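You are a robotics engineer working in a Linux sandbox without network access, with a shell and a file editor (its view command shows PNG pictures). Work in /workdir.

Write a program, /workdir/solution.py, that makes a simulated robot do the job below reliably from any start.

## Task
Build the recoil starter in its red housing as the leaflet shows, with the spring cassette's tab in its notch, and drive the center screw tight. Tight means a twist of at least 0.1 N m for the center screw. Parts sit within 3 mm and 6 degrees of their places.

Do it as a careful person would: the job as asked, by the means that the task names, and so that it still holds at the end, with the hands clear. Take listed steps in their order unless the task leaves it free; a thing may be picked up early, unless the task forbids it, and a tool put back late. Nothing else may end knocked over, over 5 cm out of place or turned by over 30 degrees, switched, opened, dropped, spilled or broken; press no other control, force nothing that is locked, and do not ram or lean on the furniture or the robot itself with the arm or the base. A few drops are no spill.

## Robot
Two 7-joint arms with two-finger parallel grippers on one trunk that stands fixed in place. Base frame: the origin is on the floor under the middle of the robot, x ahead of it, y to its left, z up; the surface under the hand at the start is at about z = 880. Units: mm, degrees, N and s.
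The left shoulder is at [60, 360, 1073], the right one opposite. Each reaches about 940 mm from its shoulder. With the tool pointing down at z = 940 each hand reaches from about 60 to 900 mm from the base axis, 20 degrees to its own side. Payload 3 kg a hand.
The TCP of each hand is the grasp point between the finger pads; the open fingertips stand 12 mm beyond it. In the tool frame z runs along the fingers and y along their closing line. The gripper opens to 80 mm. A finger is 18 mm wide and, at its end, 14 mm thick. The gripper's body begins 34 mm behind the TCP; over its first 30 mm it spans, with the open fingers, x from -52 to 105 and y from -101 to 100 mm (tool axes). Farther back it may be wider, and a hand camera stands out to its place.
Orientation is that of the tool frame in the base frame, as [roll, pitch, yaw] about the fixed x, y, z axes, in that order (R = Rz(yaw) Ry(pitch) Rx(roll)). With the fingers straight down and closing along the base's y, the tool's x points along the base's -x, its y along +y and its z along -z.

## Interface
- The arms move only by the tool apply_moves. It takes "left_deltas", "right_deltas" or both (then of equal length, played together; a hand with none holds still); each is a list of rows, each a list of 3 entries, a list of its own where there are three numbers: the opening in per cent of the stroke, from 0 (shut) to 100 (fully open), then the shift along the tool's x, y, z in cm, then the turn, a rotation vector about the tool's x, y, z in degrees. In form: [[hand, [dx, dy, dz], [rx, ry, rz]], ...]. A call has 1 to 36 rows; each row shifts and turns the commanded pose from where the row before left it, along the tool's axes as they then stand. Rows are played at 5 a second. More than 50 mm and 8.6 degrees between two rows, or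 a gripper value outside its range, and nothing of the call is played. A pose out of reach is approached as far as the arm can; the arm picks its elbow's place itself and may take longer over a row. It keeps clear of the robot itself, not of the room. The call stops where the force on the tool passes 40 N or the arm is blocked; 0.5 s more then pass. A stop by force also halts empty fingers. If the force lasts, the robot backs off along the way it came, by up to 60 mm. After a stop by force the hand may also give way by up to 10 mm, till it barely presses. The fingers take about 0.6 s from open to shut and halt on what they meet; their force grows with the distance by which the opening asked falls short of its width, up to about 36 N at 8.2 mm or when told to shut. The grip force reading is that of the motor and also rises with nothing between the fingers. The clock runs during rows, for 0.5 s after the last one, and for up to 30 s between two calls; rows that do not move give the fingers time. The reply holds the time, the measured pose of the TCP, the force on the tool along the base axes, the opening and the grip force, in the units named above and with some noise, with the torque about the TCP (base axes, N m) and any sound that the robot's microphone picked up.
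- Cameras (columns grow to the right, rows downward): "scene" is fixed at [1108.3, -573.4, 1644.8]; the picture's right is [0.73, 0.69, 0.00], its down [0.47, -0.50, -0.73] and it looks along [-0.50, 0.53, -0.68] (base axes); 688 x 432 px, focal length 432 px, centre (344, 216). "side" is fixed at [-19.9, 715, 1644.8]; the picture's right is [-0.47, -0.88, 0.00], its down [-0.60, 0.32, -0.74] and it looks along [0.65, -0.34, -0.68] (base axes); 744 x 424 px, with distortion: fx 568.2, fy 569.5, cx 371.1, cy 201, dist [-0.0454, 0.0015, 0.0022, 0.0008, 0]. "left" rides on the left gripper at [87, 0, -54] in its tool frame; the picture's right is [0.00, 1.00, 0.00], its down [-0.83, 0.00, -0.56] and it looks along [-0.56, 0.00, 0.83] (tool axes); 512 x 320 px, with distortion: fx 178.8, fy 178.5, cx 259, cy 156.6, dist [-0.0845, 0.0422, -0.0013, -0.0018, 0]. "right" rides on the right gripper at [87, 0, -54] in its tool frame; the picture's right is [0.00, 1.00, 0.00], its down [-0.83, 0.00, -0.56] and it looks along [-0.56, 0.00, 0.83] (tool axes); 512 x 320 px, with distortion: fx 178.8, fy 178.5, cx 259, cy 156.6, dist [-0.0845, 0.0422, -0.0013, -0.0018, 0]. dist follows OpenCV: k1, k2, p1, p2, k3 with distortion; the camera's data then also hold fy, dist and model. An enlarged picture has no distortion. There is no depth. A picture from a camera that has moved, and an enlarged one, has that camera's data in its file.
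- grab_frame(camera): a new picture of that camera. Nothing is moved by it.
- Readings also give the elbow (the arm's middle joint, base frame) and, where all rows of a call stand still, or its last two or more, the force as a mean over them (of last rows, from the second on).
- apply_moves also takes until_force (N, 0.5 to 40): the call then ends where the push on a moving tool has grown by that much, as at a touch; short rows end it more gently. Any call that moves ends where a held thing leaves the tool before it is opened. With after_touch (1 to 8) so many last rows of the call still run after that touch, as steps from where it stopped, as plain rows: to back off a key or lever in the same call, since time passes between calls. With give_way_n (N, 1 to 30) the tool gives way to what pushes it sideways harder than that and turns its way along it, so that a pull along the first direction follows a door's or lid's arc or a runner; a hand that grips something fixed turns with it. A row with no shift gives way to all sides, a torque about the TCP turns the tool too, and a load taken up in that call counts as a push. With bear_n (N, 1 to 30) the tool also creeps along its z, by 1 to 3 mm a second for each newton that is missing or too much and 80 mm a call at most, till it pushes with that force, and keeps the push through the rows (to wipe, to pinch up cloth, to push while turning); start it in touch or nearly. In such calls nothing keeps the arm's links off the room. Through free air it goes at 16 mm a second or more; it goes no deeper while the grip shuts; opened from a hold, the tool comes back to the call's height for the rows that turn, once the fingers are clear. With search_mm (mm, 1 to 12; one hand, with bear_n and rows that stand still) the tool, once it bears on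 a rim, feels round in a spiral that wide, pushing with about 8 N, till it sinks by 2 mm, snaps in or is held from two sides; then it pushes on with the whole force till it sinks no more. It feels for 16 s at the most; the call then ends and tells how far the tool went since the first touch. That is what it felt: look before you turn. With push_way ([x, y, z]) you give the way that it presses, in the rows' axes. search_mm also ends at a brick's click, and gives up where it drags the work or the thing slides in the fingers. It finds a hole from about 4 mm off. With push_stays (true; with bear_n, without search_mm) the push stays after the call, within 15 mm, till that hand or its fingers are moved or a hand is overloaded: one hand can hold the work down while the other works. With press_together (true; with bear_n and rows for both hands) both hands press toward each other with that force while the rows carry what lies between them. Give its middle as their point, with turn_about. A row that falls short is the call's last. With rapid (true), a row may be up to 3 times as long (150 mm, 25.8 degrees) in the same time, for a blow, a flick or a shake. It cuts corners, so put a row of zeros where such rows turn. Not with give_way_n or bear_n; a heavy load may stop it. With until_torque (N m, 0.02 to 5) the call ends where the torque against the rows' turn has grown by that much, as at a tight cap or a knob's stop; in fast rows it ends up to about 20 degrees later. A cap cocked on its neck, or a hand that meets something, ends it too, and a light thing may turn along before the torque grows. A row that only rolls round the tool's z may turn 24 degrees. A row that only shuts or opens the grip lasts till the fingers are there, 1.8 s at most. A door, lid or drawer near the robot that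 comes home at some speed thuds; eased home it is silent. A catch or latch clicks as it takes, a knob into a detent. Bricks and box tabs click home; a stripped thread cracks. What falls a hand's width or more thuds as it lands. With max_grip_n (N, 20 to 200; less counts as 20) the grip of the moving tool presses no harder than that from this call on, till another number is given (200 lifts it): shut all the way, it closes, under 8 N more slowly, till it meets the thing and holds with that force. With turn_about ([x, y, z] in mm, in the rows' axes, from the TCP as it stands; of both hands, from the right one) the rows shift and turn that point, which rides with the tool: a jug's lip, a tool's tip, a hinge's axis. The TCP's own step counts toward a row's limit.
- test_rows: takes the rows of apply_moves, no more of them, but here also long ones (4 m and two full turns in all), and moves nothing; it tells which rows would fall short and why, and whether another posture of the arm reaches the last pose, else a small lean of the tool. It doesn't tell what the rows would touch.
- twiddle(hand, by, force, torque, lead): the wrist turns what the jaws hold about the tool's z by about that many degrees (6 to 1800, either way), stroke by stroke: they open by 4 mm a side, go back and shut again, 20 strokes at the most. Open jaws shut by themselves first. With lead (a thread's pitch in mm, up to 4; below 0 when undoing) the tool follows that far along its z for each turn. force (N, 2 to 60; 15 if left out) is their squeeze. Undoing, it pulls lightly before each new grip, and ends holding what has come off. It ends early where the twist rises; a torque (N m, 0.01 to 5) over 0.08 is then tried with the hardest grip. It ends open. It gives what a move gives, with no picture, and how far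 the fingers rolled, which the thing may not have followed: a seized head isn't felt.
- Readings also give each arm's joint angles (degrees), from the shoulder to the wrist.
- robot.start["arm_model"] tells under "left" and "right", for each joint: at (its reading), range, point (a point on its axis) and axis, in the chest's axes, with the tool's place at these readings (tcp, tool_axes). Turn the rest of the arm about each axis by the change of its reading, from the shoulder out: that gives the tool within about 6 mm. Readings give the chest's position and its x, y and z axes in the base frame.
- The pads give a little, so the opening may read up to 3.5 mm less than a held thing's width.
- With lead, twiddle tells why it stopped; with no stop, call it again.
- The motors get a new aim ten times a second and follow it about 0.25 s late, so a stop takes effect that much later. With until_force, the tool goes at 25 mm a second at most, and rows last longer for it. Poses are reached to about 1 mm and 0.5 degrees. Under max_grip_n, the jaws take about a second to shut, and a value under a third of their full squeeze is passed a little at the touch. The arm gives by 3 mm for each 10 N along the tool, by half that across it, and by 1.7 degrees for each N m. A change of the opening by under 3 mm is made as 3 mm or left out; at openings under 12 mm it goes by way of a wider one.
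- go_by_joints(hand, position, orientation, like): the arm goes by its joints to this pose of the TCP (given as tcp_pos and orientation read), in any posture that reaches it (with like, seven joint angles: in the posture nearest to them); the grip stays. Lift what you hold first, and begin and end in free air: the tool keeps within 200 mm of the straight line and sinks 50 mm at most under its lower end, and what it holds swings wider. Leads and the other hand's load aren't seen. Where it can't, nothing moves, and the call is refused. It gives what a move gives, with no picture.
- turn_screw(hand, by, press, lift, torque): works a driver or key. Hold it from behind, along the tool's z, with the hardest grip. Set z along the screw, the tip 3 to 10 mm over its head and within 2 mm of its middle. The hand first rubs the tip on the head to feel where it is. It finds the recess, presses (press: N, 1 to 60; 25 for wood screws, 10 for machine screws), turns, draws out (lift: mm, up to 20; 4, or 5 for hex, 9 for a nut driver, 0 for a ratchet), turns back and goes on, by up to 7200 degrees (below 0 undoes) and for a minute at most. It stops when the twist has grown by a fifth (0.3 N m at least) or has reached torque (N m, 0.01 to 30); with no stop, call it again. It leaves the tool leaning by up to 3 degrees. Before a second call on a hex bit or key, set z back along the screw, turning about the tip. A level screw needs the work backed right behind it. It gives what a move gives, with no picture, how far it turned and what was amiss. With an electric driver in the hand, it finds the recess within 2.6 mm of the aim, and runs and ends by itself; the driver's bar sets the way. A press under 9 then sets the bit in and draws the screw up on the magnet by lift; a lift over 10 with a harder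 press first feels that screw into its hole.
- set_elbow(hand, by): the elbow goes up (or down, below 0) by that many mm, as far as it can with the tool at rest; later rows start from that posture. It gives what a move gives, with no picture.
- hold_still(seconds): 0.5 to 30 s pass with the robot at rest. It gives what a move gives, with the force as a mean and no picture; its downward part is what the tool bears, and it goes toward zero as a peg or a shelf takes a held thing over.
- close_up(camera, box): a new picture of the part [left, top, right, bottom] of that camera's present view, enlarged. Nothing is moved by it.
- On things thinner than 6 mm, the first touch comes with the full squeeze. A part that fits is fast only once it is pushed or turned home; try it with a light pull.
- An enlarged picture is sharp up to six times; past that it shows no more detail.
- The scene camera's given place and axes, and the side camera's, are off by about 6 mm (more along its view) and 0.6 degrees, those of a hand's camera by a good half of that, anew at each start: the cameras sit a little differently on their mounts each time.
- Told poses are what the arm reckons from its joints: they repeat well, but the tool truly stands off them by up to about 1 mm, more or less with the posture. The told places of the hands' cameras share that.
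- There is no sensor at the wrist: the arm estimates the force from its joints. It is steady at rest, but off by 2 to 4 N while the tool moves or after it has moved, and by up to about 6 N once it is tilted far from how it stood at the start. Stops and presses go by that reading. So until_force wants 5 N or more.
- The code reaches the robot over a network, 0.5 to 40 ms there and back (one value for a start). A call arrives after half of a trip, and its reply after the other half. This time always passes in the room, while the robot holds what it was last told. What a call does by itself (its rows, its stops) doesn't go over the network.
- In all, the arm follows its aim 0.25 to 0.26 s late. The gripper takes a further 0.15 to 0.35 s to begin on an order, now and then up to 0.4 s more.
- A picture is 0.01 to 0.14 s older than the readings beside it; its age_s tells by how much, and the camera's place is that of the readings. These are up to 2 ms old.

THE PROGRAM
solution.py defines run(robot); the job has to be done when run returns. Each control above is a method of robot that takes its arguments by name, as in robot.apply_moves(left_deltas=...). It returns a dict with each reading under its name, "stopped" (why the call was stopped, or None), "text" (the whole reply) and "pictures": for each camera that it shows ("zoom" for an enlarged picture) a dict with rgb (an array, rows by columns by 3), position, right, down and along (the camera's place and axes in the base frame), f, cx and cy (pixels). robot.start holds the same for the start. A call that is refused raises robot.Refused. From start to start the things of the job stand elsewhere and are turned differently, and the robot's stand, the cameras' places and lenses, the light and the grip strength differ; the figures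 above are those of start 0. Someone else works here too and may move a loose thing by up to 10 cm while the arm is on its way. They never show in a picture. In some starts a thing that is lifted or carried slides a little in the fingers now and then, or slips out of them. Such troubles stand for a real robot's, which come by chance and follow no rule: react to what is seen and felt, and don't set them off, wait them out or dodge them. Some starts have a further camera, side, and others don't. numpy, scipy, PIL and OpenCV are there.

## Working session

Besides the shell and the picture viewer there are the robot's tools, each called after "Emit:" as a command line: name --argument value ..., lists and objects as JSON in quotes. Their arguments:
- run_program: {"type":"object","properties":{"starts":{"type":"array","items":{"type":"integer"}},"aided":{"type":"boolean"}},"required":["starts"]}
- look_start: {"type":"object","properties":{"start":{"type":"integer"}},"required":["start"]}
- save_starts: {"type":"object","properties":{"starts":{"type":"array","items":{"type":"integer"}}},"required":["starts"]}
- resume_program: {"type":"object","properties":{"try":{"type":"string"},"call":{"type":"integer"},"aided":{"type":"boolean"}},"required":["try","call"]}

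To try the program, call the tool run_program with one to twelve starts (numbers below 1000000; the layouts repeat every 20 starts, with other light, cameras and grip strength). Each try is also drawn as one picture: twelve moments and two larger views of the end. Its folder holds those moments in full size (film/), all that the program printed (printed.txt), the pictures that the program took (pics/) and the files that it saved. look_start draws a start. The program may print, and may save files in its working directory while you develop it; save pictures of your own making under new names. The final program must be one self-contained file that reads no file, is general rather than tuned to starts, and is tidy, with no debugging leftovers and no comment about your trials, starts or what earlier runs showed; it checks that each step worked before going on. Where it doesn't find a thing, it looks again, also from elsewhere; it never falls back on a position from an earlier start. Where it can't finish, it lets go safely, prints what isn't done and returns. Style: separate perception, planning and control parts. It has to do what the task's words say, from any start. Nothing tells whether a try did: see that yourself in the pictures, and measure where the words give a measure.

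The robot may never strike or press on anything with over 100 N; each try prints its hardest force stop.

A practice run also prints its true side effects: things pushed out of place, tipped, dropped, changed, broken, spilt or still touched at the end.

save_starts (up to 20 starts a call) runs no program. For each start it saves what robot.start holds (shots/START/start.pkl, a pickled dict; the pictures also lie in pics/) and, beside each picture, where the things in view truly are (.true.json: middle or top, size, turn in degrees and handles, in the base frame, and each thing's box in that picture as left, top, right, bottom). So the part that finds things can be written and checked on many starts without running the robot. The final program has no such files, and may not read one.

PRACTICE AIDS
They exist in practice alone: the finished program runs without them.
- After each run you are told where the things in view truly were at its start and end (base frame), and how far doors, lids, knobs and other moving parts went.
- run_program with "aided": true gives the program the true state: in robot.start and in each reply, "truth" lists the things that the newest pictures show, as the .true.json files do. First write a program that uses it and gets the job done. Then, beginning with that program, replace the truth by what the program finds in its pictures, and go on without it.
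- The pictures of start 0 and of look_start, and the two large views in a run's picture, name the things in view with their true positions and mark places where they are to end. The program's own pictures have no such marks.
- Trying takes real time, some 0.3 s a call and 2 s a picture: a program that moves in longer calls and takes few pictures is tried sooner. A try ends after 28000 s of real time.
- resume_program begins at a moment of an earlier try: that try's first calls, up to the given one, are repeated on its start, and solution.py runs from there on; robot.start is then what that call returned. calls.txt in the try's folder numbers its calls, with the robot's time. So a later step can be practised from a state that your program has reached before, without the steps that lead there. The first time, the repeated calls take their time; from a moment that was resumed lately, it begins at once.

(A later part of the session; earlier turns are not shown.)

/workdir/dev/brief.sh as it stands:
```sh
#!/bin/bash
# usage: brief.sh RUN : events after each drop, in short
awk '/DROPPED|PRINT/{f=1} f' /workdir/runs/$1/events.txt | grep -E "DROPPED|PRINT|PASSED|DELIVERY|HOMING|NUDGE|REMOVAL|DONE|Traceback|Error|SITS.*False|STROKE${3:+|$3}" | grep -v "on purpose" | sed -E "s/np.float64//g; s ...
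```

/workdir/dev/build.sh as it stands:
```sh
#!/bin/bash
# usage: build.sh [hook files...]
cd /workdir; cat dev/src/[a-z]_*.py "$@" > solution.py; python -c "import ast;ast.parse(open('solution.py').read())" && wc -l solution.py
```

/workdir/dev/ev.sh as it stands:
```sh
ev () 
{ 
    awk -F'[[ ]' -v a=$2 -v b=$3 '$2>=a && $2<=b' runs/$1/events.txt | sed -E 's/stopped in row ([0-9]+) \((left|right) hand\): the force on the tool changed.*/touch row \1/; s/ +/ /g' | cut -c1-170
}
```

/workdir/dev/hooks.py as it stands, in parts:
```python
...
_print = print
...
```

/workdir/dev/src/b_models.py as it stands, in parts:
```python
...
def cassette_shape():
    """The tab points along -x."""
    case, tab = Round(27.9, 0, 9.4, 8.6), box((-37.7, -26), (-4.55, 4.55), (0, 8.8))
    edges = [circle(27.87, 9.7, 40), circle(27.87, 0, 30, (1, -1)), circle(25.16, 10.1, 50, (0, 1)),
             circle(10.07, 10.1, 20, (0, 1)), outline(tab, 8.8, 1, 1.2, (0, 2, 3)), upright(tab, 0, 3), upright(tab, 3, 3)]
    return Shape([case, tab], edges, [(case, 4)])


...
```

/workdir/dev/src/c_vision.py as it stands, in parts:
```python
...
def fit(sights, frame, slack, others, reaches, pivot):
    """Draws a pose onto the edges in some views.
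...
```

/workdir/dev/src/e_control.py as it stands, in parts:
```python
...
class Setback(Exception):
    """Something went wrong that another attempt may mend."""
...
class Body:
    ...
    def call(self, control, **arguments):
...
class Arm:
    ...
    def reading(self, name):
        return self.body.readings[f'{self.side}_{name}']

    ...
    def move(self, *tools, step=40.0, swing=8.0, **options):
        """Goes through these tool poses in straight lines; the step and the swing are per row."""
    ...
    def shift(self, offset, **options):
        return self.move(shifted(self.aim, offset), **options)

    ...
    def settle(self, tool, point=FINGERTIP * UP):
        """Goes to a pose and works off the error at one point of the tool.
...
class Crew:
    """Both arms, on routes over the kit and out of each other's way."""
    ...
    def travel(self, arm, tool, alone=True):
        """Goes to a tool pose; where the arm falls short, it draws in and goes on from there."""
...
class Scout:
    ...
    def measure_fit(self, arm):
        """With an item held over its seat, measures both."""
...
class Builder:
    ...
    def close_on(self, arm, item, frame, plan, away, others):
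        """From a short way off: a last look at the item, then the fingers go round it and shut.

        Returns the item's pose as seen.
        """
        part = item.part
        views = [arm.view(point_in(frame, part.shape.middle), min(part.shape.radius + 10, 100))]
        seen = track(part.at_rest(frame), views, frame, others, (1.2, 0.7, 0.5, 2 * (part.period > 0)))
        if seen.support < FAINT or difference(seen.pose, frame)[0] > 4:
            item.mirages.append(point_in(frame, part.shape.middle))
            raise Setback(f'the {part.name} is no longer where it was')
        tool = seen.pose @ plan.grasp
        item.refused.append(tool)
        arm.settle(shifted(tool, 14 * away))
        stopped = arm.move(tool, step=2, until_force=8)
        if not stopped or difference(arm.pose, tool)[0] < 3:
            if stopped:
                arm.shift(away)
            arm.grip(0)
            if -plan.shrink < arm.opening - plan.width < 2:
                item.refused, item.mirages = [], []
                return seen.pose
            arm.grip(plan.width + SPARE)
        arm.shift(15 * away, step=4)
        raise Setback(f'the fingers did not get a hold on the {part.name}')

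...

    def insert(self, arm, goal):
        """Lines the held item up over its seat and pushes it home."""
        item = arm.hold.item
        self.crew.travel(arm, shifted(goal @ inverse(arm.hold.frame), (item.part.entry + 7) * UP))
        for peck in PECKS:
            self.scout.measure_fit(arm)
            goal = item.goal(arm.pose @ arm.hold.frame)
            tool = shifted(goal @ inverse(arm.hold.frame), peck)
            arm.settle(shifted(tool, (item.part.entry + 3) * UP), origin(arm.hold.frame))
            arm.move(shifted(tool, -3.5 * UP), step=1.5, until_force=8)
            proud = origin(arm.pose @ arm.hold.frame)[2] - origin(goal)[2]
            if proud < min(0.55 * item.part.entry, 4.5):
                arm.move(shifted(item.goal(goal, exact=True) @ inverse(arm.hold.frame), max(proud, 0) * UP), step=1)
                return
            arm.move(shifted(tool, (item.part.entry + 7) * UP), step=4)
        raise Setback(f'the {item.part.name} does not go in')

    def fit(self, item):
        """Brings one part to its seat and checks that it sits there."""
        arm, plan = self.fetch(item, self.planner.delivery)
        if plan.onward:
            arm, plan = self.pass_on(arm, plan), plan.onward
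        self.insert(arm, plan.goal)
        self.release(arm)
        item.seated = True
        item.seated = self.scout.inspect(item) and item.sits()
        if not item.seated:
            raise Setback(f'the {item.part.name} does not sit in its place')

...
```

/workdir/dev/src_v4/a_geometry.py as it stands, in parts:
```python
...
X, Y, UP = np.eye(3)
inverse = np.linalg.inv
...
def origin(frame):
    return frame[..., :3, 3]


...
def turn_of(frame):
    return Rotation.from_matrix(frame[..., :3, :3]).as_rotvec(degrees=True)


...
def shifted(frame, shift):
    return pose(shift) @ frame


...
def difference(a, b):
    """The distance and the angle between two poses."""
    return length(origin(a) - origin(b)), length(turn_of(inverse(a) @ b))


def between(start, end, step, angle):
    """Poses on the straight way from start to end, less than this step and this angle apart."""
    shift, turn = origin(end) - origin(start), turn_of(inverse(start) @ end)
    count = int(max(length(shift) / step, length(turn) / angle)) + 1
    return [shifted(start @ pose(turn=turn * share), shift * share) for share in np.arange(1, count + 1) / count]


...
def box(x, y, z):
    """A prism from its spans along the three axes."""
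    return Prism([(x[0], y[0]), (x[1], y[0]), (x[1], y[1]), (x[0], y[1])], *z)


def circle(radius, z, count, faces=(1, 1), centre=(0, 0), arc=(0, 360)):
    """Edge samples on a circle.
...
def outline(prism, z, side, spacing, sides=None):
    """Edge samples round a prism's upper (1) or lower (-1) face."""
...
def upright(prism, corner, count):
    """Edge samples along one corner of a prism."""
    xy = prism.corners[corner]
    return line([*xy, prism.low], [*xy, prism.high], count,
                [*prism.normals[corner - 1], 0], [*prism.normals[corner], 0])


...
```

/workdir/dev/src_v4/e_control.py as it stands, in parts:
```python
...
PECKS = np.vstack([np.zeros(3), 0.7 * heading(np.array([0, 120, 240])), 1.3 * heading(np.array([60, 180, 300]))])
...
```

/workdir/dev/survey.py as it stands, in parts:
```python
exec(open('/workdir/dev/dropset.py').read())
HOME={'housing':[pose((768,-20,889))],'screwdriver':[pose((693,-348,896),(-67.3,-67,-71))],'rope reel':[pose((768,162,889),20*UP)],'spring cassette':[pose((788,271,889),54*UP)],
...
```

```bash
cd /workdir; cat > /tmp/x.py <<'E'
def _run(robot):
    crew = Crew(robot); arm = crew.arms['right']; arm.gap = 0
    top = arm.pose
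    def tell(tag):
        r = crew.body.call('hold_still', seconds=0.5)
        _print(tag, 'tcp', origin(arm.pose) - origin(top), 'aim', origin(arm.aim) - origin(top), 'F', arm.reading('force'), 'tilt', turn_of(arm.pose @ inverse(top)))
    def truth():
        r = crew.body.call('close_up', camera='right', box=[156, 100, 356, 225])
        _print('   ', [(t['centre'], t['tilt']) for t in r['truth'] if 'collar' in t['name'] and 'centre' in t])
    _print(vec0(top)); truth()
    for off in ((0, 0), (-1.5, 0.5), (-0.8, 0.5), (0, 0.7), (-0.7, -0.7)):
        t = shifted(top, [*off, 0]); arm.settle(t); tell(f'--- {off}')
        s = arm.move(shifted(t, -20.5 * UP), step=1.5, until_force=8)
        _print('   ', s and s[:22], origin(arm.pose) - origin(top), arm.reading('force')); truth()
        s = arm.move(shifted(t, -24 * UP), step=1.5, until_force=10)
        _print('   ', s and s[:22], origin(arm.pose) - origin(top), arm.reading('force')); truth()
        arm.move(shifted(t, 4 * UP), step=4)
def vec0(T): return np.r_[origin(T), turn_of(T)]
E
dev/build.sh dev/hooks.py /tmp/x.py dev/resume.py
```

```text
2163 solution.py
```

Emit:
resume_program --try "018_start14" --call 169 --aided true

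```text
start 14: the program ran to its end; ended at 300 s after 51 calls; force stops 0; side effects: wj rs collar is still touched; picture: runs/032_start14/film.png
truly, at the start (base frame, mm): spring cassette middle [785.0, 268.0, 894.0], turned -35.0 degrees; rope reel middle [768.0, 162.0, 902.0], turned -70.0 degrees; starter pawl middle [772.0, -172.0, 902.0], turned -90.0 degrees; starter pawl middle [772.0, -220.0, 902.0], turned -90.0 degrees; friction collar middle [838.0, -210.0, 894.0], turned -90.0 degrees; friction plate middle [840.0, -300.0, 894.0], turned -90.0 degrees; cross screwdriver middle [694.0, -248.0, 904.0], turned -90.0 degrees; starter leaflet middle [680.0, 594.0, 1013.0], turned -77.0 degrees; starter housing middle [777.0, -1.0, 915.0], turned -90.0 degrees; starter job board middle [768.0, -20.0, 903.0], turned -90.0 degrees
truly, at the end (base frame, mm): spring cassette middle [764.0, -20.0, 899.0], turned -91.0 degrees; rope reel middle [768.0, -19.0, 917.0], turned -90.0 degrees; starter pawl middle [772.0, -172.0, 902.0], turned -90.0 degrees; starter pawl middle [772.0, -220.0, 902.0], turned -90.0 degrees; friction collar middle [768.0, -20.0, 953.0], turned -90.0 degrees; friction plate middle [840.0, -300.0, 894.0], turned -90.0 degrees; center screw middle [768.0, -270.0, 902.0], turned -90.0 degrees; starter housing middle [777.0, -1.0, 915.0], turned -90.0 degrees; starter job board middle [768.0, -20.0, 903.0], turned -90.0 degrees; tire inflator pressure dial middle [922.0, 5.0, 940.0], turned to 0.0 degrees (shut 0.0, open 120.0); tire inflator start button middle [929.0, -50.0, 928.0], slid to -0.0 (shut 0.0, open 4.0); tire inflator middle [988.0, -50.0, 961.0], turned -90.0 degrees; cross screwdriver middle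 [694.0, -248.0, 904.0], turned -90.0 degrees; tire inflator air chuck middle [990.0, -130.0, 1022.0], turned -90.0 degrees; tire inflator hose middle [991.0, -254.0, 942.0]; starter leaflet middle [680.0, 594.0, 1013.0], turned -77.0 degrees
truly, parts that move: measuring drawer slides from 0 (shut) to 352 (open) mm: 0 at the start, 0 to 0 on the way, 0 at the end; spanners drawer slides from 0 (shut) to 352 (open) mm: 0 at the start, 0 to 0 on the way, 0 at the end; tire inflator pressure dial turns from 0 (shut) to 120 (open) degrees: 0 at the start, 0 to 0 on the way, 0 at the end; tire inflator start button slides from 0 (shut) to 4 (open) mm: -0 at the start, -0 to -0 on the way, -0 at the end; locks drawer slides from 0 (shut) to 352 (open) mm: 0 at the start, 0 to 0 on the way, 0 at the end
[ 769.9  -19.3  958.     0.2 -179.7    3. ]
    [([769.0, -19.0, 949.0], 0)]
--- (0, 0) tcp [0. 0. 0.] aim [0. 0. 0.] F [-1.7, 1.5, 2.6] tilt [-0.1 -0.   0. ]
    stopped in row 14 (rig [  0.1  -0.1 -14.5] [-1.4, 1.9, 2.5]
    [([769.0, -20.0, 934.0], 1)]
    stopped in row 6 (righ [  0.1   0.4 -14.2] [-2.0, 0.0, 2.9]
    [([769.0, -19.0, 935.0], 0)]
--- (-1.5, 0.5) tcp [-0.9 -0.1  0.2] aim [-1.5  0.5  0. ] F [-1.3, 1.3, 3.0] tilt [-0.1  0.1  0. ]
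    stopped in row 14 (rig [ -0.6  -0.3 -14.6] [0.2, 1.7, 4.3]
    [([768.0, -20.0, 935.0], 1)]
    stopped in row 7 (righ [ -0.7   0.1 -14.5] [-0.2, 2.0, 3.4]
    [([768.0, -19.0, 935.0], 0)]
--- (-0.8, 0.5) tcp [-1.   0.4 -0.3] aim [-0.8  0.5  0. ] F [-0.3, 2.5, -0.1] tilt [-0.2 -0.   0.1]
    stopped in row 12 (rig [ -0.8  -0.3 -14.3] [-0.8, 1.0, 2.9]
    [([768.0, -20.0, 935.0], 0)]
    stopped in row 6 (righ [ -0.7  -0.3 -14.5] [-1.7, 0.2, 4.9]
    [([768.0, -20.0, 934.0], 0)]
--- (0, 0.7) tcp [-0.2  0.6 -0.3] aim [0.  0.7 0. ] F [-1.4, 1.8, 0.4] tilt [0.  0.  0.1]
    stopped in row 10 (rig [-0.1  0.3 -9.3] [-2.3, 0.0, 2.8]
    [([769.0, -19.0, 940.0], 0)]
    stopped in row 9 (righ [ -0.2  -0.1 -14.2] [-1.1, 1.3, 3.1]
    [([768.0, -20.0, 935.0], 2)]
--- (-0.7, -0.7) tcp [-0.7 -1.  -0.2] aim [-0.7 -0.7  0. ] F [-0.3, 1.6, 2.3] tilt [0.  0.  0.1]
    stopped in row 14 (rig [ -0.9  -0.8 -14.8] [0.1, 1.0, 2.4]
    [([768.0, -20.0, 934.0], 2)]
    stopped in row 6 (righ [ -0.8  -0.7 -14.8] [0.1, 0.0, 3.8]
    [([768.0, -20.0, 934.0], 3)]
```

```bash
cd /workdir; cat > /tmp/ed.py <<'E'
import sys; sys.path.insert(0,'/workdir/dev'); from edit import *
sub('b',"box((-37.7, -26), (-4.55, 4.55), (0, 8.8))","box((-37.4, -26), (-4.85, 4.85), (0, 7.8))")
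sub('b',"""             circle(10.07, 10.1, 20, (0, 1)), outline(tab, 8.8, 1, 1.2, (0, 2, 3)), upright(tab, 0, 3), upright(tab, 3, 3)]
""","""             circle(10.07, 10.1, 20, (0, 1)), upright(tab, 0, 3), upright(tab, 3, 3),
             outline(tab, tab.high, 1, 1.2, (0, 2, 3)), outline(tab, tab.low, -1, 1.2, (0, 2, 3))]
""")
between('e',"    def insert(self, arm, goal):","    def fit(self, item):",'''    def push_home(self, arm, goal):
        """Pushes the held item down, afresh from where it catches while that helps; returns how proud it stays."""
        heights = [origin(arm.pose @ arm.hold.frame)[2] - origin(goal)[2]]
        for _ in range(3):
            stopped = arm.shift(-(heights[-1] + 3.5) * UP, step=1.5, until_force=8)
            heights.append(origin(arm.pose @ arm.hold.frame)[2] - origin(goal)[2])
            if not stopped or heights[-1] < 2 or heights[-2] - heights[-1] < 4:
                break
        return heights[-1]

    def insert(self, arm, goal):
        """Lines the held item up over its seat and pushes it home."""
        item = arm.hold.item
        self.crew.travel(arm, shifted(goal @ inverse(arm.hold.frame), (item.part.entry + 7) * UP))
        for count, peck in enumerate(PECKS):
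            self.scout.measure_fit(arm)
            goal = item.goal(arm.pose @ arm.hold.frame)
            tool = shifted(goal @ inverse(arm.hold.frame), peck)
            arm.settle(shifted(tool, (item.part.entry + 3) * UP), origin(arm.hold.frame))
            proud = self.push_home(arm, goal)
            if proud < min(0.55 * item.part.entry, 2 + count / 2):
                arm.move(shifted(item.goal(goal, exact=True) @ inverse(arm.hold.frame), max(proud, 0) * UP), step=1)
                return
            arm.move(shifted(tool, (item.part.entry + 7) * UP), step=4)
        raise Setback(f'the {item.part.name} does not go in')

''')
E
python3 /tmp/ed.py; dev/brief.sh 031_start106 140 | awk 'NR>12' | cut -c1-130 | head -70
```

```text
329 PRINT the pawl slipped out of the fingers.
335 DELIVERY pawl None 0.1s
335 REMOVAL pawl (right, (33.0), cost, 34.9, (7.0)) 3.6s
350 PRINT the pawl slipped out of the fingers.
356 DELIVERY pawl None 0.2s
356 REMOVAL pawl (right, (18.0), cost, 32.0, (52.0)) 8.6s
380 DELIVERY pawl (right, 9.1, cost, 19.2, (17.0), ONWARD, (left, 30, cost, 0.0, (-77.0))) 0.5s
412 PASSED left 28.8
419 DROPPED pawl [([771.0, -111.0, 894.0], 10.0, 90), ([772.0, -220.0, 902.0], -90.0, 0)]
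426 DELIVERY pawl (right, 7, cost, 19.5, (-72.0), ONWARD, (left, 30, cost, 0.0, (-77.0))) 0.2s
459 PASSED left 28.4
466 DROPPED pawl [([763.0, -101.0, 893.0], 153.0, 90), ([772.0, -220.0, 902.0], -90.0, 0)]
473 DELIVERY pawl None 0.2s
473 REMOVAL pawl (right, (15.0), cost, 56.4, (21.0)) 5.0s
486 PRINT the fingers did not get a hold on the pawl.
491 DELIVERY pawl None 0.1s
491 REMOVAL pawl (right, (33.0), cost, 41.9, (36.0)) 5.0s
521 DELIVERY pawl (left, 7, cost, 20.3, (-70.0), ONWARD, (right, 30, cost, 0.0, (-56.0))) 0.3s
555 PASSED right 28.8
578 DONE fit the pawl
582 DELIVERY pawl (right, 30, cost, 5.2, (-55.0)) 0.3s
614 DONE fit the pawl
618 DELIVERY plate (right, 25.8, cost, 2.7, (26.0)) 2.1s
631 DROPPED plate [([820.0, -212.0, 894.0], -90.0, 0)]
637 DELIVERY plate (right, 25.8, cost, 2.7, (26.0)) 1.5s
652 DROPPED plate [([822.0, -219.0, 894.0], -90.0, 0)]
658 DELIVERY plate (right, 25.8, cost, 2.7, (26.0)) 1.4s
701 DONE fit the plate
705 DELIVERY screw (right, 10.8, cost, 1.2, (26.0)) 1.9s
719 DROPPED screw [([694.0, -248.0, 904.0], -90.0, 0)]
725 DELIVERY screw (right, 10.8, cost, 1.1, (26.0)) 1.4s
743 DROPPED screw [([694.0, -248.0, 904.0], -90.0, 0)]
769 DELIVERY screw (right, 6, cost, 23.0, (83.0), ONWARD, (left, 10.8, cost, 0.0, (14.0))) 1.6s
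784 PRINT the screw slipped out of the fingers.
806 DELIVERY screw (right, 6, cost, 16.8, (-69.0), ONWARD, (left, 10.8, cost, 0.0, (24.0))) 1.8s
826 PRINT the screw is no longer where it was.
843 DELIVERY screw (right, 6, cost, 17.8, (-69.0), ONWARD, (left, 10.8, cost, 0.0, (7.0))) 1.8s
865 PRINT the screw is no longer where it was.
878 DELIVERY screw None 1.4s
878 REMOVAL screw (right, 10.8, cost, 5.9, (41.0)) 8.1s
890 PRINT the screw slipped out of the fingers.
897 DELIVERY screw (right, 6, cost, 18.8, (-69.0), ONWARD, (left, 10.8, cost, 0.0, (16.0))) 2.3s
927 PASSED left 9.4
951 DONE fit the screw
1001 DONE run the screw in
1023 DROPPED screwdriver [([678.0, 50.0, 902.0], -119.0, 79)]
1080 STROKE True -0.42 [767.2 -19.5 965.6]
1081 DONE drive the screw tight
1098 HOMING screwdriver (right, 32.5, cost, 4.3, (-75.0)) 1.1s
1102 PRINT the screwdriver is no longer where it was.
1112 HOMING screwdriver (right, 32.5, cost, 5.9, (-75.0)) 0.4s
1116 PRINT the screwdriver is no longer where it was.
1126 HOMING screwdriver (right, 32.5, cost, 4.3, (-75.0)) 0.4s
1130 PRINT the screwdriver is no longer where it was.
1140 HOMING screwdriver (right, 32.5, cost, 4.5, (-75.0)) 0.4s
1144 PRINT the screwdriver is no longer where it was.
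1154 HOMING screwdriver (right, 32.5, cost, 3.6, (-75.0)) 0.4s
1158 PRINT the screwdriver is no longer where it was.
1168 HOMING screwdriver (right, 32.5, cost, 4.3, (-75.0)) 0.3s
1172 PRINT the screwdriver is no longer where it was.
1182 HOMING screwdriver (right, 32.5, cost, 4.9, (-75.0)) 0.3s
1186 PRINT the screwdriver is no longer where it was.
1196 HOMING screwdriver (right, 32.5, cost, 6.0, (-75.0)) 0.3s
1200 PRINT the screwdriver is no longer where it was.
1210 HOMING screwdriver (right, 32.5, cost, 4.3, (-75.0)) 0.3s
1214 PRINT the screwdriver is no longer where it was.
1224 HOMING screwdriver (right, 32.5, cost, 5.2, (-75.0)) 0.3s
1229 PRINT the screwdriver is no longer where it was.
1239 HOMING screwdriver (right, 32.5, cost, 4.3, (-75.0)) 0.3s
1243 PRINT the screwdriver is no longer where it was.
```

```bash
cd /workdir; . dev/ev.sh; ev 031_start106 1080 1116 | grep -v "likeliest\|identify sup\|settled" | cut -c1-175; echo; ev 031_start106 769 890 | grep -E "close_on|measure_held|grip|PRINT|examine|TAKEN" | cut -c1-150; grep -A1 "DONE put\|Stopped" runs/031_start106/events.txt | cut -c1-100
```

```text
[1080 1793s] STROKE True -0.42 [767.2 -19.5 965.6]
[1081 1796s] DONE drive the screw tight
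[1087 1811s] ! apply_moves ["touch row 10
[1094 1820s] #949 identify screwdriver examine sup 0.82 [612.7, -29.7, 897.3, -90.8, -48.2, -95.5] d [-6.5 3.8 0.2 1.7 -1. -1.9] 1.8s
[1098 1825s] #956 identify screwdriver examine sup 0.86 [612.1, -29.2, 897.5, -90.8, -48.0, -95.7] d [-0.7 0.5 0.2 0.1 -0.1 -0.2] 1.9s
[1098 1825s] HOMING screwdriver ('right', 32.5, [6.3, -1.7, 168.0, -119.3, 15.7, 119.3], 'cost', 4.3, 'goal', [693.0, -347.1, 895.0, -73.4, -55.9, -59.6], 'twist', np.flo
[1102 1837s] #957 track screwdriver close_on sup 0.90 [614.3, -26.6, 893.7, -90.8, -48.2, -95.5] d [ 2.3 2.6 -3.9 -0.1 0. 0.2] 0.2s
[1102 1837s] PRINT Trying again: the screwdriver is no longer where it was.
[1108 1848s] #964 identify screwdriver examine sup 0.80 [611.5, -29.1, 898.1, -90.9, -48.0, -95.6] d [-0.6 0.1 0.6 -0. 0. 0. ] 1.9s
[1112 1853s] #971 identify screwdriver examine sup 0.83 [612.8, -30.2, 895.7, -90.8, -48.0, -95.7] d [ 1.3 -1.1 -2.4 0. -0. -0. ] 1.9s
[1112 1853s] HOMING screwdriver ('right', 32.5, [6.3, -1.7, 168.0, -119.3, 15.7, 119.3], 'cost', 5.9, 'goal', [693.0, -347.1, 895.0, -73.4, -55.9, -59.6], 'twist', np.flo
[1116 1864s] #972 track screwdriver close_on sup 0.87 [614.1, -25.7, 892.8, -90.4, -47.8, -95.9] d [ 1.3 4.5 -2.9 0.4 -0.2 0. ] 0.1s
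[1116 1864s] PRINT Trying again: the screwdriver is no longer where it was.

[769 1154s] #722 identify center screw examine sup 0.68 [769.1, -145.9, 904.2, 55.1, -56.3, 75.8] d [ -5.9 -6.5 18.7 -8.3 -0.6 -10.7] 3.8s
[772 1163s] #723 track center screw close_on sup 0.71 [768.3, -144.6, 903.5, 56.9, -57.0, 75.7] d [-0.9 1.3 -0.7 1.6 0.3 0.9] 0.1s
[781 1174s] grip 3.2
[782 1175s] TAKEN center screw right [ 8. 46. 14. 72. -18. 67. -64.] tilt 74.0
[784 1177s] PRINT Trying again: the center screw slipped out of the fingers.
[790 1186s] #750 identify center screw examine sup 0.33 [679.4, -263.5, 892.4, -93.6, -0.5, -153.1] d [ 2.5 -11.3 -14.7 158. -2.7 47.2] 3.9s
[794 1194s] #777 identify center screw examine sup 0.36 [798.5, -16.3, 918.5, -51.7, -13.0, -144.0] d [ 6. 9.2 -9.7 -11.3 -10. -7.4] 3.8s
[798 1202s] #804 identify center screw examine sup 0.54 [696.5, -305.8, 891.7, -60.2, -63.3, -71.3] d [ 18.1 -18.3 -1.2 -121.9 -105.7 -20. ] 3.7s
[802 1210s] #831 identify center screw examine sup 0.32 [807.8, -54.7, 912.5, 0.0, -0.0, -0.0] d [ 15.5 -2.8 -6.6 61.2 -67.5 121.8] 3.9s
[806 1217s] #842 identify center screw examine sup 0.76 [767.9, -137.1, 893.3, -66.3, -59.4, -78.5] d [ 7.8 -17.9 9.5 80.8 65.9 104.9] 1.6s
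[809 1225s] #843 track center screw close_on sup 0.71 [768.6, -136.7, 893.2, -66.0, -59.6, -78.3] d [ 0.7 0.4 -0. 0. -0.1 0.3] 0.1s
[816 1234s] grip 3.4
[817 1235s] TAKEN center screw right [ -1. 44. 22. 80. -7. 55. -65.] tilt 80.0
[821 1241s] #844 track center screw measure_held sup 0.57 [540.4, -4.0, 971.1, -34.2, -25.6, -83.0] d [-2.5 -4.1 -2.4 -1. -1.3 1.2] 0.1s
[825 1248s] #845 track center screw close_on sup 0.59 [542.6, -3.8, 975.1, -33.9, -24.5, -83.4] d [ 2.2 0.2 4.1 0.9 0.4 -0.4] 0.1s
[826 1250s] PRINT Trying again: the center screw is no longer where it was.
[843 1274s] #856 identify center screw examine sup 0.80 [770.3, -131.1, 892.5, -66.8, -59.0, -79.2] d [ 1.7 5.4 -1.8 0.2 0. -1.1] 1.5s
[846 1282s] #857 track center screw close_on sup 0.67 [769.8, -130.9, 892.0, -66.8, -58.9, -79.3] d [-0.5 0.2 -0.5 0.1 -0. 0. ] 0.1s
[855 1292s] grip 3.4
[856 1294s] TAKEN center screw right [ 6. 47. 18. 73. -14. 63. -58.] tilt 80.0
[860 1300s] #858 track center screw measure_held sup 0.48 [541.0, 5.3, 975.1, -18.4, -7.5, -88.1] d [-2.2 5.1 -0. 10.9 -0.7 -1.1] 0.1s
[864 1306s] #859 track center screw close_on sup 0.29 [541.8, 5.4, 975.1, -18.2, -7.6, -88.1] d [ 0.7 0.1 0. 0. -0.2 0.1] 0.1s
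[865 1308s] PRINT Trying again: the center screw is no longer where it was.
[878 1330s] #878 identify center screw examine sup 0.70 [771.1, -136.2, 890.9, -60.7, -55.5, -80.3] d [ 1.6 -4.8 -1.3 5.9 -0.8 2. ] 2.8s
[881 1346s] #879 track center screw close_on sup 0.56 [769.7, -136.6, 892.9, -61.3, -55.1, -80.7] d [-1.4 -0.4 2. -0.1 0.2 -0.7] 0.1s
[887 1354s] grip 9.7
[888 1355s] TAKEN center screw right [ 2. 47. 22. 75. -12. 60. -61.] tilt 74.0
[890 1362s] PRINT Trying again: the center screw slipped out of the fingers.
[1378 2352s] DONE put the screwdriver back
[1378 2352s] PRINT built
```

```bash
cd /workdir; cat > /tmp/ed.py <<'E'
import sys; sys.path.insert(0,'/workdir/dev'); from edit import *
sub('e',"or difference(seen.pose, frame)[0] > 4:","or difference(seen.pose, frame)[0] > 6 + part.shape.radius / 25:")
E
python3 /tmp/ed.py; dev/build.sh dev/hooks.py
```

```text
2146 solution.py
```

Emit:
run_program --starts '[19,28,29,30,31,32]'

```text
start 19: the program ran to its end; ended at 381 s after 245 calls; force stops 0; side effects: none; picture: runs/033_start19/film.png
truly, at the start (base frame, mm): spring cassette middle [785.0, 268.0, 894.0], turned -35.0 degrees; rope reel middle [768.0, 162.0, 902.0], turned -70.0 degrees; starter pawl middle [772.0, -172.0, 902.0], turned -90.0 degrees; starter pawl middle [772.0, -220.0, 902.0], turned -90.0 degrees; friction collar middle [838.0, -210.0, 894.0], turned -90.0 degrees; friction plate middle [840.0, -300.0, 894.0], turned -90.0 degrees; starter housing middle [777.0, -1.0, 915.0], turned -90.0 degrees; starter job board middle [768.0, -20.0, 903.0], turned -90.0 degrees; cross screwdriver middle [694.0, -248.0, 904.0], turned -90.0 degrees; tire inflator pressure dial middle [922.0, 5.0, 940.0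], turned to 0.0 degrees (shut 0.0, open 120.0); tire inflator start button middle [929.0, -50.0, 928.0], slid to -0.0 (shut 0.0, open 4.0); tire inflator middle [988.0, -50.0, 961.0], turned -90.0 degrees
truly, at the end (base frame, mm): spring cassette middle [764.0, -20.0, 899.0], turned -90.0 degrees; rope reel middle [769.0, -20.0, 917.0], turned -90.0 degrees; starter pawl middle [224.0, 39.0, 54.0], turned 66.0 degrees; starter pawl middle [772.0, -220.0, 902.0], turned -90.0 degrees; friction collar middle [768.0, -20.0, 932.0], turned -135.0 degrees; friction plate middle [840.0, -300.0, 894.0], turned -90.0 degrees; cross screwdriver middle [694.0, -248.0, 904.0], turned -90.0 degrees; starter leaflet middle [713.0, 638.0, 1013.0], turned -66.0 degrees; maple block middle [770.0, -590.0, 915.0], turned 100.0 degrees; starter job board middle [768.0, -20.0, 903.0], turned -90.0 degrees; starter housing middle [777.0, -1.0, 915.0], turned -90.0 degrees
truly, parts that move: tire inflator pressure dial turns from 0 (shut) to 120 (open) degrees: 0 at the start, 0 to 0 on the way, 0 at the end; tire inflator start button slides from 0 (shut) to 4 (open) mm: -0 at the start, -0 to -0 on the way, -0 at the end; measuring drawer slides from 0 (shut) to 352 (open) mm: 0 at the start, 0 to 0 on the way, 0 at the end; spanners drawer slides from 0 (shut) to 352 (open) mm: 0 at the start, 0 to 0 on the way, 0 at the end; locks drawer slides from 0 (shut) to 352 (open) mm: 0 at the start, 0 to 0 on the way, 0 at the end; bronze bushing slides from 0 (shut) to 17 (open) mm: 0 at the start, 0 to 0 on the way, 0 at the end
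[178 261s] Trying again: the pawl slipped out of the fingers.
[219 339s] Trying again: the pawl slipped out of the fingers.
[244 379s] Stopped: the pawl is nowhere to be seen. Not done: fit the pawl, fit the pawl, fit the friction plate, fit the center screw, run the screw in, drive the screw tight, put the screwdriver back.

start 28: the program ran to its end; ended at 740 s after 436 calls; force stops 0; side effects: none; picture: runs/033_start28/film.png
truly, at the start (base frame, mm): spring cassette middle [785.0, 268.0, 894.0], turned -35.0 degrees; rope reel middle [768.0, 162.0, 902.0], turned -70.0 degrees; starter pawl middle [772.0, -172.0, 902.0], turned -90.0 degrees; starter pawl middle [772.0, -220.0, 902.0], turned -90.0 degrees; friction collar middle [838.0, -210.0, 894.0], turned -90.0 degrees; friction plate middle [840.0, -300.0, 894.0], turned -90.0 degrees; center screw middle [768.0, -270.0, 902.0], turned -90.0 degrees; cross screwdriver middle [694.0, -248.0, 904.0], turned -90.0 degrees; starter housing middle [777.0, -1.0, 915.0], turned -90.0 degrees; starter job board middle [768.0, -20.0, 903.0], turned -90.0 degrees; tire inflator pressure dial middle [922.0, 5.0, 940.0], turned to 0.0 degrees (shut 0.0, open 120.0)
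truly, at the end (base frame, mm): spring cassette middle [764.0, -20.0, 899.0], turned -90.0 degrees; rope reel middle [768.0, -20.0, 917.0], turned -91.0 degrees; starter pawl middle [766.0, -2.0, 927.0], turned 90.0 degrees; starter pawl middle [770.0, -39.0, 927.0], turned -91.0 degrees; friction collar middle [768.0, -20.0, 932.0], turned -1.0 degrees; friction plate middle [768.0, -20.0, 943.0], turned -92.0 degrees; center screw middle [768.0, -20.0, 943.0], turned -140.0 degrees; cross screwdriver middle [694.0, -248.0, 904.0], turned -90.0 degrees; starter leaflet middle [645.0, 645.0, 1013.0], turned -71.0 degrees; maple block middle [770.0, -590.0, 915.0], turned 100.0 degrees; starter job board middle [768.0, -20.0, 903.0], turned -90.0 degrees; starter housing middle [777.0, -1.0, 915.0], turned -90.0 degrees
truly, parts that move: tire inflator pressure dial turns from 0 (shut) to 120 (open) degrees: 0 at the start, 0 to 0 on the way, 0 at the end; measuring drawer slides from 0 (shut) to 352 (open) mm: 0 at the start, 0 to 0 on the way, 0 at the end; spanners drawer slides from 0 (shut) to 352 (open) mm: 0 at the start, 0 to 0 on the way, 0 at the end; tire inflator start button slides from 0 (shut) to 4 (open) mm: -0 at the start, -0 to -0 on the way, -0 at the end; locks drawer slides from 0 (shut) to 352 (open) mm: 0 at the start, 0 to 0 on the way, 0 at the end
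[435 736s] The starter is built and its screw is tight.

start 29: the program ran to its end; ended at 735 s after 437 calls; force stops 0; side effects: none; picture: runs/033_start29/film.png
truly, at the start (base frame, mm): spring cassette middle [785.0, 268.0, 894.0], turned -35.0 degrees; rope reel middle [768.0, 162.0, 902.0], turned -70.0 degrees; starter pawl middle [772.0, -172.0, 902.0], turned -90.0 degrees; starter pawl middle [772.0, -220.0, 902.0], turned -90.0 degrees; friction collar middle [838.0, -210.0, 894.0], turned -90.0 degrees; friction plate middle [840.0, -300.0, 894.0], turned -90.0 degrees; cross screwdriver middle [694.0, -248.0, 904.0], turned -90.0 degrees; starter housing middle [777.0, -1.0, 915.0], turned -90.0 degrees; starter job board middle [768.0, -20.0, 903.0], turned -90.0 degrees; tire inflator pressure dial middle [922.0, 5.0, 940.0], turned to 0.0 degrees (shut 0.0, open 120.0); tire inflator start button middle [929.0, -50.0, 928.0], slid to -0.0 (shut 0.0, open 4.0); ball pressurizer cap middle [1100.0, 220.0, 1107.0], turned 90.0 degrees; maple block middle [770.0, -590.0, 915.0], turned 100.0 degrees; tennis ball middle [1100.0, 220.0, 1059.0], turned -170.0 degrees
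truly, at the end (base frame, mm): spring cassette middle [762.0, -20.0, 899.0], turned -91.0 degrees; rope reel middle [767.0, -21.0, 917.0], turned -91.0 degrees; starter pawl middle [765.0, -1.0, 927.0], turned 89.0 degrees; starter pawl middle [769.0, -39.0, 927.0], turned -91.0 degrees; friction collar middle [767.0, -21.0, 932.0], turned 0.0 degrees; friction plate middle [767.0, -20.0, 943.0], turned -86.0 degrees; cross screwdriver middle [690.0, -247.0, 904.0], turned -91.0 degrees; starter leaflet middle [636.0, 615.0, 1013.0], turned -55.0 degrees; maple block middle [770.0, -590.0, 915.0], turned 100.0 degrees; starter job board middle [767.0, -20.0, 903.0], turned -90.0 degrees; starter housing middle [776.0, -1.0, 915.0], turned -90.0 degrees
truly, parts that move: tire inflator pressure dial turns from 0 (shut) to 120 (open) degrees: 0 at the start, 0 to 0 on the way, 0 at the end; tire inflator start button slides from 0 (shut) to 4 (open) mm: -0 at the start, -0 to -0 on the way, -0 at the end; locks drawer slides from 0 (shut) to 352 (open) mm: 0 at the start, 0 to 0 on the way, 0 at the end; bronze bushing slides from 0 (shut) to 17 (open) mm: 0 at the start, 0 to 0 on the way, 0 at the end
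[436 732s] The starter is built and its screw is tight.

start 30: the program ran to its end; ended at 1080 s after 685 calls; force stops 0; side effects: none; picture: runs/033_start30/film.png
truly, at the start (base frame, mm): spring cassette middle [785.0, 268.0, 894.0], turned -35.0 degrees; rope reel middle [768.0, 162.0, 902.0], turned -70.0 degrees; starter pawl middle [772.0, -172.0, 902.0], turned -90.0 degrees; starter pawl middle [772.0, -220.0, 902.0], turned -90.0 degrees; friction collar middle [838.0, -210.0, 894.0], turned -90.0 degrees; friction plate middle [840.0, -300.0, 894.0], turned -90.0 degrees; cross screwdriver middle [694.0, -248.0, 904.0], turned -90.0 degrees; maple block middle [770.0, -590.0, 915.0], turned 100.0 degrees
truly, at the end (base frame, mm): spring cassette middle [765.0, -20.0, 899.0], turned -90.0 degrees; rope reel middle [769.0, -20.0, 917.0], turned -90.0 degrees; starter pawl middle [767.0, -1.0, 927.0], turned 90.0 degrees; starter pawl middle [771.0, -39.0, 927.0], turned -91.0 degrees; friction collar middle [769.0, -20.0, 932.0], turned -119.0 degrees; friction plate middle [768.0, -20.0, 943.0], turned -90.0 degrees; starter leaflet middle [673.0, 630.0, 1013.0], turned -63.0 degrees; cross screwdriver middle [544.0, 0.0, 895.0], turned 174.0 degrees; maple block middle [770.0, -590.0, 915.0], turned 100.0 degrees; starter job board middle [768.0, -20.0, 903.0], turned -90.0 degrees; starter housing middle [778.0, -1.0, 915.0], turned -90.0 degrees
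truly, parts that move: measuring drawer slides from 0 (shut) to 352 (open) mm: 0 at the start, 0 to 0 on the way, 0 at the end; spanners drawer slides from 0 (shut) to 352 (open) mm: 0 at the start, 0 to 0 on the way, 0 at the end; tire inflator pressure dial turns from 0 (shut) to 120 (open) degrees: 0 at the start, 0 to 0 on the way, 0 at the end; tire inflator start button slides from 0 (shut) to 4 (open) mm: -0 at the start, -0 to -0 on the way, -0 at the end; locks drawer slides from 0 (shut) to 352 (open) mm: 0 at the start, 0 to 0 on the way, 0 at the end; arbor press lever turns from 0 (shut) to 110 (open) degrees: -0 at the start, -0 to -0 on the way, -0 at the end
[213 293s] Trying again: the pawl slipped out of the fingers.
[326 450s] Trying again: the friction plate slipped out of the fingers.
[392 525s] Trying again: the center screw slipped out of the fingers.
[487 783s] Trying again: the screwdriver slipped out of the fingers.
[530 856s] Trying again: the screwdriver slipped out of the fingers.
[545 877s] Trying again: the fingers did not get a hold on the screwdriver.
[564 905s] Trying again: the screwdriver slipped out of the fingers.
[585 938s] Trying again: the fingers did not get a hold on the screwdriver.
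[601 958s] Trying again: the fingers did not get a hold on the screwdriver.
[615 977s] Trying again: the fingers did not get a hold on the screwdriver.
[651 1036s] Trying again: the fingers did not get a hold on the screwdriver.
[667 1055s] Trying again: the fingers did not get a hold on the screwdriver.
[683 1076s] Trying again: the fingers did not get a hold on the screwdriver.
[683 1076s] Stopped: too many attempts went wrong. Not done: drive the screw tight, put the screwdriver back.

start 31: the program ran to its end; ended at 798 s after 473 calls; force stops 0; side effects: none; picture: runs/033_start31/film.png
truly, at the start (base frame, mm): spring cassette middle [785.0, 268.0, 894.0], turned -35.0 degrees; rope reel middle [768.0, 162.0, 902.0], turned -70.0 degrees; starter pawl middle [772.0, -172.0, 902.0], turned -90.0 degrees; starter pawl middle [772.0, -220.0, 902.0], turned -90.0 degrees; friction collar middle [838.0, -210.0, 894.0], turned -90.0 degrees; friction plate middle [840.0, -300.0, 894.0], turned -90.0 degrees; cross screwdriver middle [694.0, -248.0, 904.0], turned -90.0 degrees; starter housing middle [777.0, -1.0, 915.0], turned -90.0 degrees; starter job board middle [768.0, -20.0, 903.0], turned -90.0 degrees; maple block middle [770.0, -590.0, 915.0], turned 100.0 degrees
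truly, at the end (base frame, mm): spring cassette middle [763.0, -20.0, 899.0], turned -90.0 degrees; rope reel middle [768.0, -20.0, 917.0], turned -89.0 degrees; starter pawl middle [766.0, -2.0, 927.0], turned 93.0 degrees; starter pawl middle [771.0, -39.0, 927.0], turned -91.0 degrees; friction collar middle [768.0, -21.0, 932.0], turned -142.0 degrees; friction plate middle [768.0, -21.0, 943.0], turned -84.0 degrees; cross screwdriver middle [696.0, -249.0, 905.0], turned -90.0 degrees; starter leaflet middle [707.0, 621.0, 1013.0], turned -73.0 degrees; maple block middle [770.0, -590.0, 915.0], turned 100.0 degrees; starter job board middle [768.0, -20.0, 903.0], turned -90.0 degrees; starter housing middle [777.0, -2.0, 915.0], turned -90.0 degrees
truly, parts that move: measuring drawer slides from 0 (shut) to 352 (open) mm: 0 at the start, 0 to 0 on the way, 0 at the end; spanners drawer slides from 0 (shut) to 352 (open) mm: 0 at the start, 0 to 0 on the way, 0 at the end; tire inflator pressure dial turns from 0 (shut) to 120 (open) degrees: 0 at the start, 0 to 0 on the way, 0 at the end; tire inflator start button slides from 0 (shut) to 4 (open) mm: -0 at the start, -0 to -0 on the way, -0 at the end; locks drawer slides from 0 (shut) to 352 (open) mm: 0 at the start, 0 to 0 on the way, 0 at the end
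[270 384s] Trying again: the friction plate slipped out of the fingers.
[472 795s] The starter is built and its screw is tight.

start 32: the program ran to its end; ended at 777 s after 454 calls; force stops 0; side effects: none; picture: runs/033_start32/film.png
truly, at the start (base frame, mm): spring cassette middle [785.0, 268.0, 894.0], turned -35.0 degrees; rope reel middle [768.0, 162.0, 902.0], turned -70.0 degrees; starter pawl middle [772.0, -172.0, 902.0], turned -90.0 degrees; starter pawl middle [772.0, -220.0, 902.0], turned -90.0 degrees; friction collar middle [838.0, -210.0, 894.0], turned -90.0 degrees; friction plate middle [840.0, -300.0, 894.0], turned -90.0 degrees; cross screwdriver middle [694.0, -248.0, 904.0], turned -90.0 degrees; starter job board middle [768.0, -20.0, 903.0], turned -90.0 degrees; starter housing middle [777.0, -1.0, 915.0], turned -90.0 degrees
truly, at the end (base frame, mm): spring cassette middle [763.0, -20.0, 899.0], turned -91.0 degrees; rope reel middle [769.0, -21.0, 917.0], turned -91.0 degrees; starter pawl middle [767.0, -2.0, 927.0], turned 90.0 degrees; starter pawl middle [771.0, -40.0, 927.0], turned -92.0 degrees; friction collar middle [769.0, -20.0, 932.0], turned -120.0 degrees; friction plate middle [768.0, -21.0, 943.0], turned -113.0 degrees; cross screwdriver middle [697.0, -248.0, 904.0], turned -90.0 degrees; starter leaflet middle [698.0, 594.0, 1013.0], turned -66.0 degrees; maple block middle [770.0, -590.0, 915.0], turned 100.0 degrees; starter job board middle [769.0, -20.0, 903.0], turned -90.0 degrees; starter housing middle [778.0, -1.0, 915.0], turned -90.0 degrees
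truly, parts that move: measuring drawer slides from 0 (shut) to 352 (open) mm: 0 at the start, 0 to 0 on the way, 0 at the end; spanners drawer slides from 0 (shut) to 352 (open) mm: 0 at the start, 0 to 0 on the way, 0 at the end; tire inflator pressure dial turns from 0 (shut) to 120 (open) degrees: 0 at the start, 0 to 0 on the way, 0 at the end; tire inflator start button slides from 0 (shut) to 4 (open) mm: -0 at the start, -0 to -0 on the way, -0 at the end; locks drawer slides from 0 (shut) to 352 (open) mm: 0 at the start, 0 to 0 on the way, 0 at the end; bronze bushing slides from 0 (shut) to 17 (open) mm: 0 at the start, 0 to 0 on the way, 0 at the end
[275 378s] Trying again: the friction plate does not sit in its place.
[453 773s] The starter is built and its screw is tight.
```

```bash
cd /workdir; . dev/ev.sh; ev 033_start19 166 245 | grep -v "settled" | cut -c1-200
```

```text
[167 243s] #30 identify pawl examine sup 0.78 [762.2, -171.6, 901.3, -0.0, -0.0, -0.1] d [ 0.3 -0.4 -0.2 -0. -0. 0. ] 0.4s
[167 243s] DELIVERY pawl ('right', 30, [10.2, -2.1, 15.0, 137.9, 115.7, 0.0], 'cost', 7.3, 'goal', [775.8, -0.5, 926.5, 0.2, 0.2, -179.9], 'twist', np.float64(-53.0)) 0.9
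[170 249s] #31 track pawl* close_on sup 0.97 [760.8, -170.8, 900.8, -0.3, -0.1, 0.1] d [-1.4 0.9 -0.4 -0.2 -0.1 0.2] 0.1s
[175 256s] grip 28.8
[176 258s] TAKEN pawl right [ 34. 45. -28. 77. 21. 63. 104.] tilt 0.0
[178 261s] ! apply_moves ['stopped in row 10 (right hand): the held thing left the tool; the commanded pose is now the measured one']
[178 261s] PRINT Trying again: the pawl slipped out of the fingers.
[180 264s] guess pawl 51 [([755.0, -136.0, 897.0], 90, 0.59), ([963.0, 39.0, 866.0], 82, 0.57), ([953.0, -78.0, 876.0], 54, 0.57)] 2.2s
[184 270s] #32 identify pawl examine sup 0.75 [756.2, -134.1, 893.5, -89.3, -16.2, 22.0] d [ 1.3 2. -3.2 -1.7 3.4 -2.9] 2.4s
[184 270s] DELIVERY pawl None 0.2s
[184 270s] REMOVAL pawl ('right', np.float64(33.0), [9.2, -11.9, 1.2, -61.6, 77.5, 73.3], 'cost', 35.6, 'goal', [537.0, 9.0, 884.4, -79.1, 51.1, -51.1], 'twist', np.float
[187 283s] #33 track pawl close_on sup 0.97 [757.1, -133.4, 893.3, -89.2, -16.3, 21.6] d [ 0.8 0.7 -0.2 0.2 -0.3 -0.2] 0.1s
[191 289s] grip 27.6
[192 291s] TAKEN pawl right [ 13. 44. 7. 76. -5. 60. -84.] tilt 90.0
[198 303s] ! apply_moves ["touch row 10
[206 315s] #34 identify pawl examine sup 0.81 [535.8, 7.9, 885.9, -74.4, 58.5, -54.1] d [-1.5 -1.2 1.6 3. 1.5 -7.2] 2.3s
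[206 315s] DELIVERY pawl ('left', 7, [-0.0, -9.5, -10.5, -69.3, 69.3, 69.3], 'cost', 18.0, 'goal', [542.3, 0.0, 982.0, -7.9, 58.0, -170.2], 'twist', np.float64(-70.0), 'O
[209 322s] #35 track pawl close_on sup 0.99 [536.4, 7.7, 885.3, -74.2, 58.6, -54.2] d [ 0.6 -0.2 -0.6 0.1 -0.1 -0.2] 0.1s
[216 331s] grip 5.0
[217 332s] TAKEN pawl left [ 21. 21. 17. 116. -11. 47. 62.] tilt 90.0
[219 339s] ! apply_moves ['heard: thud', 'stopped in row 26 (left hand): the held thing left the tool; the commanded pose is now the measured one']
[219 339s] PRINT Trying again: the pawl slipped out of the fingers.
[220 342s] ! apply_moves ['heard: thud']
[221 342s] guess pawl 58 [] 0.0s
[223 344s] guess pawl 59 [([311.0, 65.0, 891.0], 0, 0.2)] 0.4s
[226 349s] guess pawl 60 [([824.0, -310.0, 883.0], 36, 0.32), ([671.0, -229.0, 901.0], 79, 0.25)] 0.8s
[230 354s] #36 identify pawl examine sup 0.27 [823.5, -315.3, 880.7, 0.0, 0.0, 99.5] d [ -1. -5.2 -1.9 -5.8 -36.6 -43.1] 6.3s
[233 365s] guess pawl 63 [] 0.0s
[236 369s] guess pawl 64 [([294.0, -172.0, 869.0], 0, 0.12)] 0.4s
[239 373s] guess pawl 65 [([291.0, 195.0, 865.0], 58, 0.17)] 0.4s
[242 377s] guess pawl 66 [] 0.0s
[244 379s] guess pawl 67 [([672.0, -227.0, 894.0], 35, 0.24)] 0.4s
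[244 379s] PRINT Stopped: the pawl is nowhere to be seen. Not done: fit the pawl, fit the pawl, fit the friction plate, fit the center screw, run the screw in, drive the 
```

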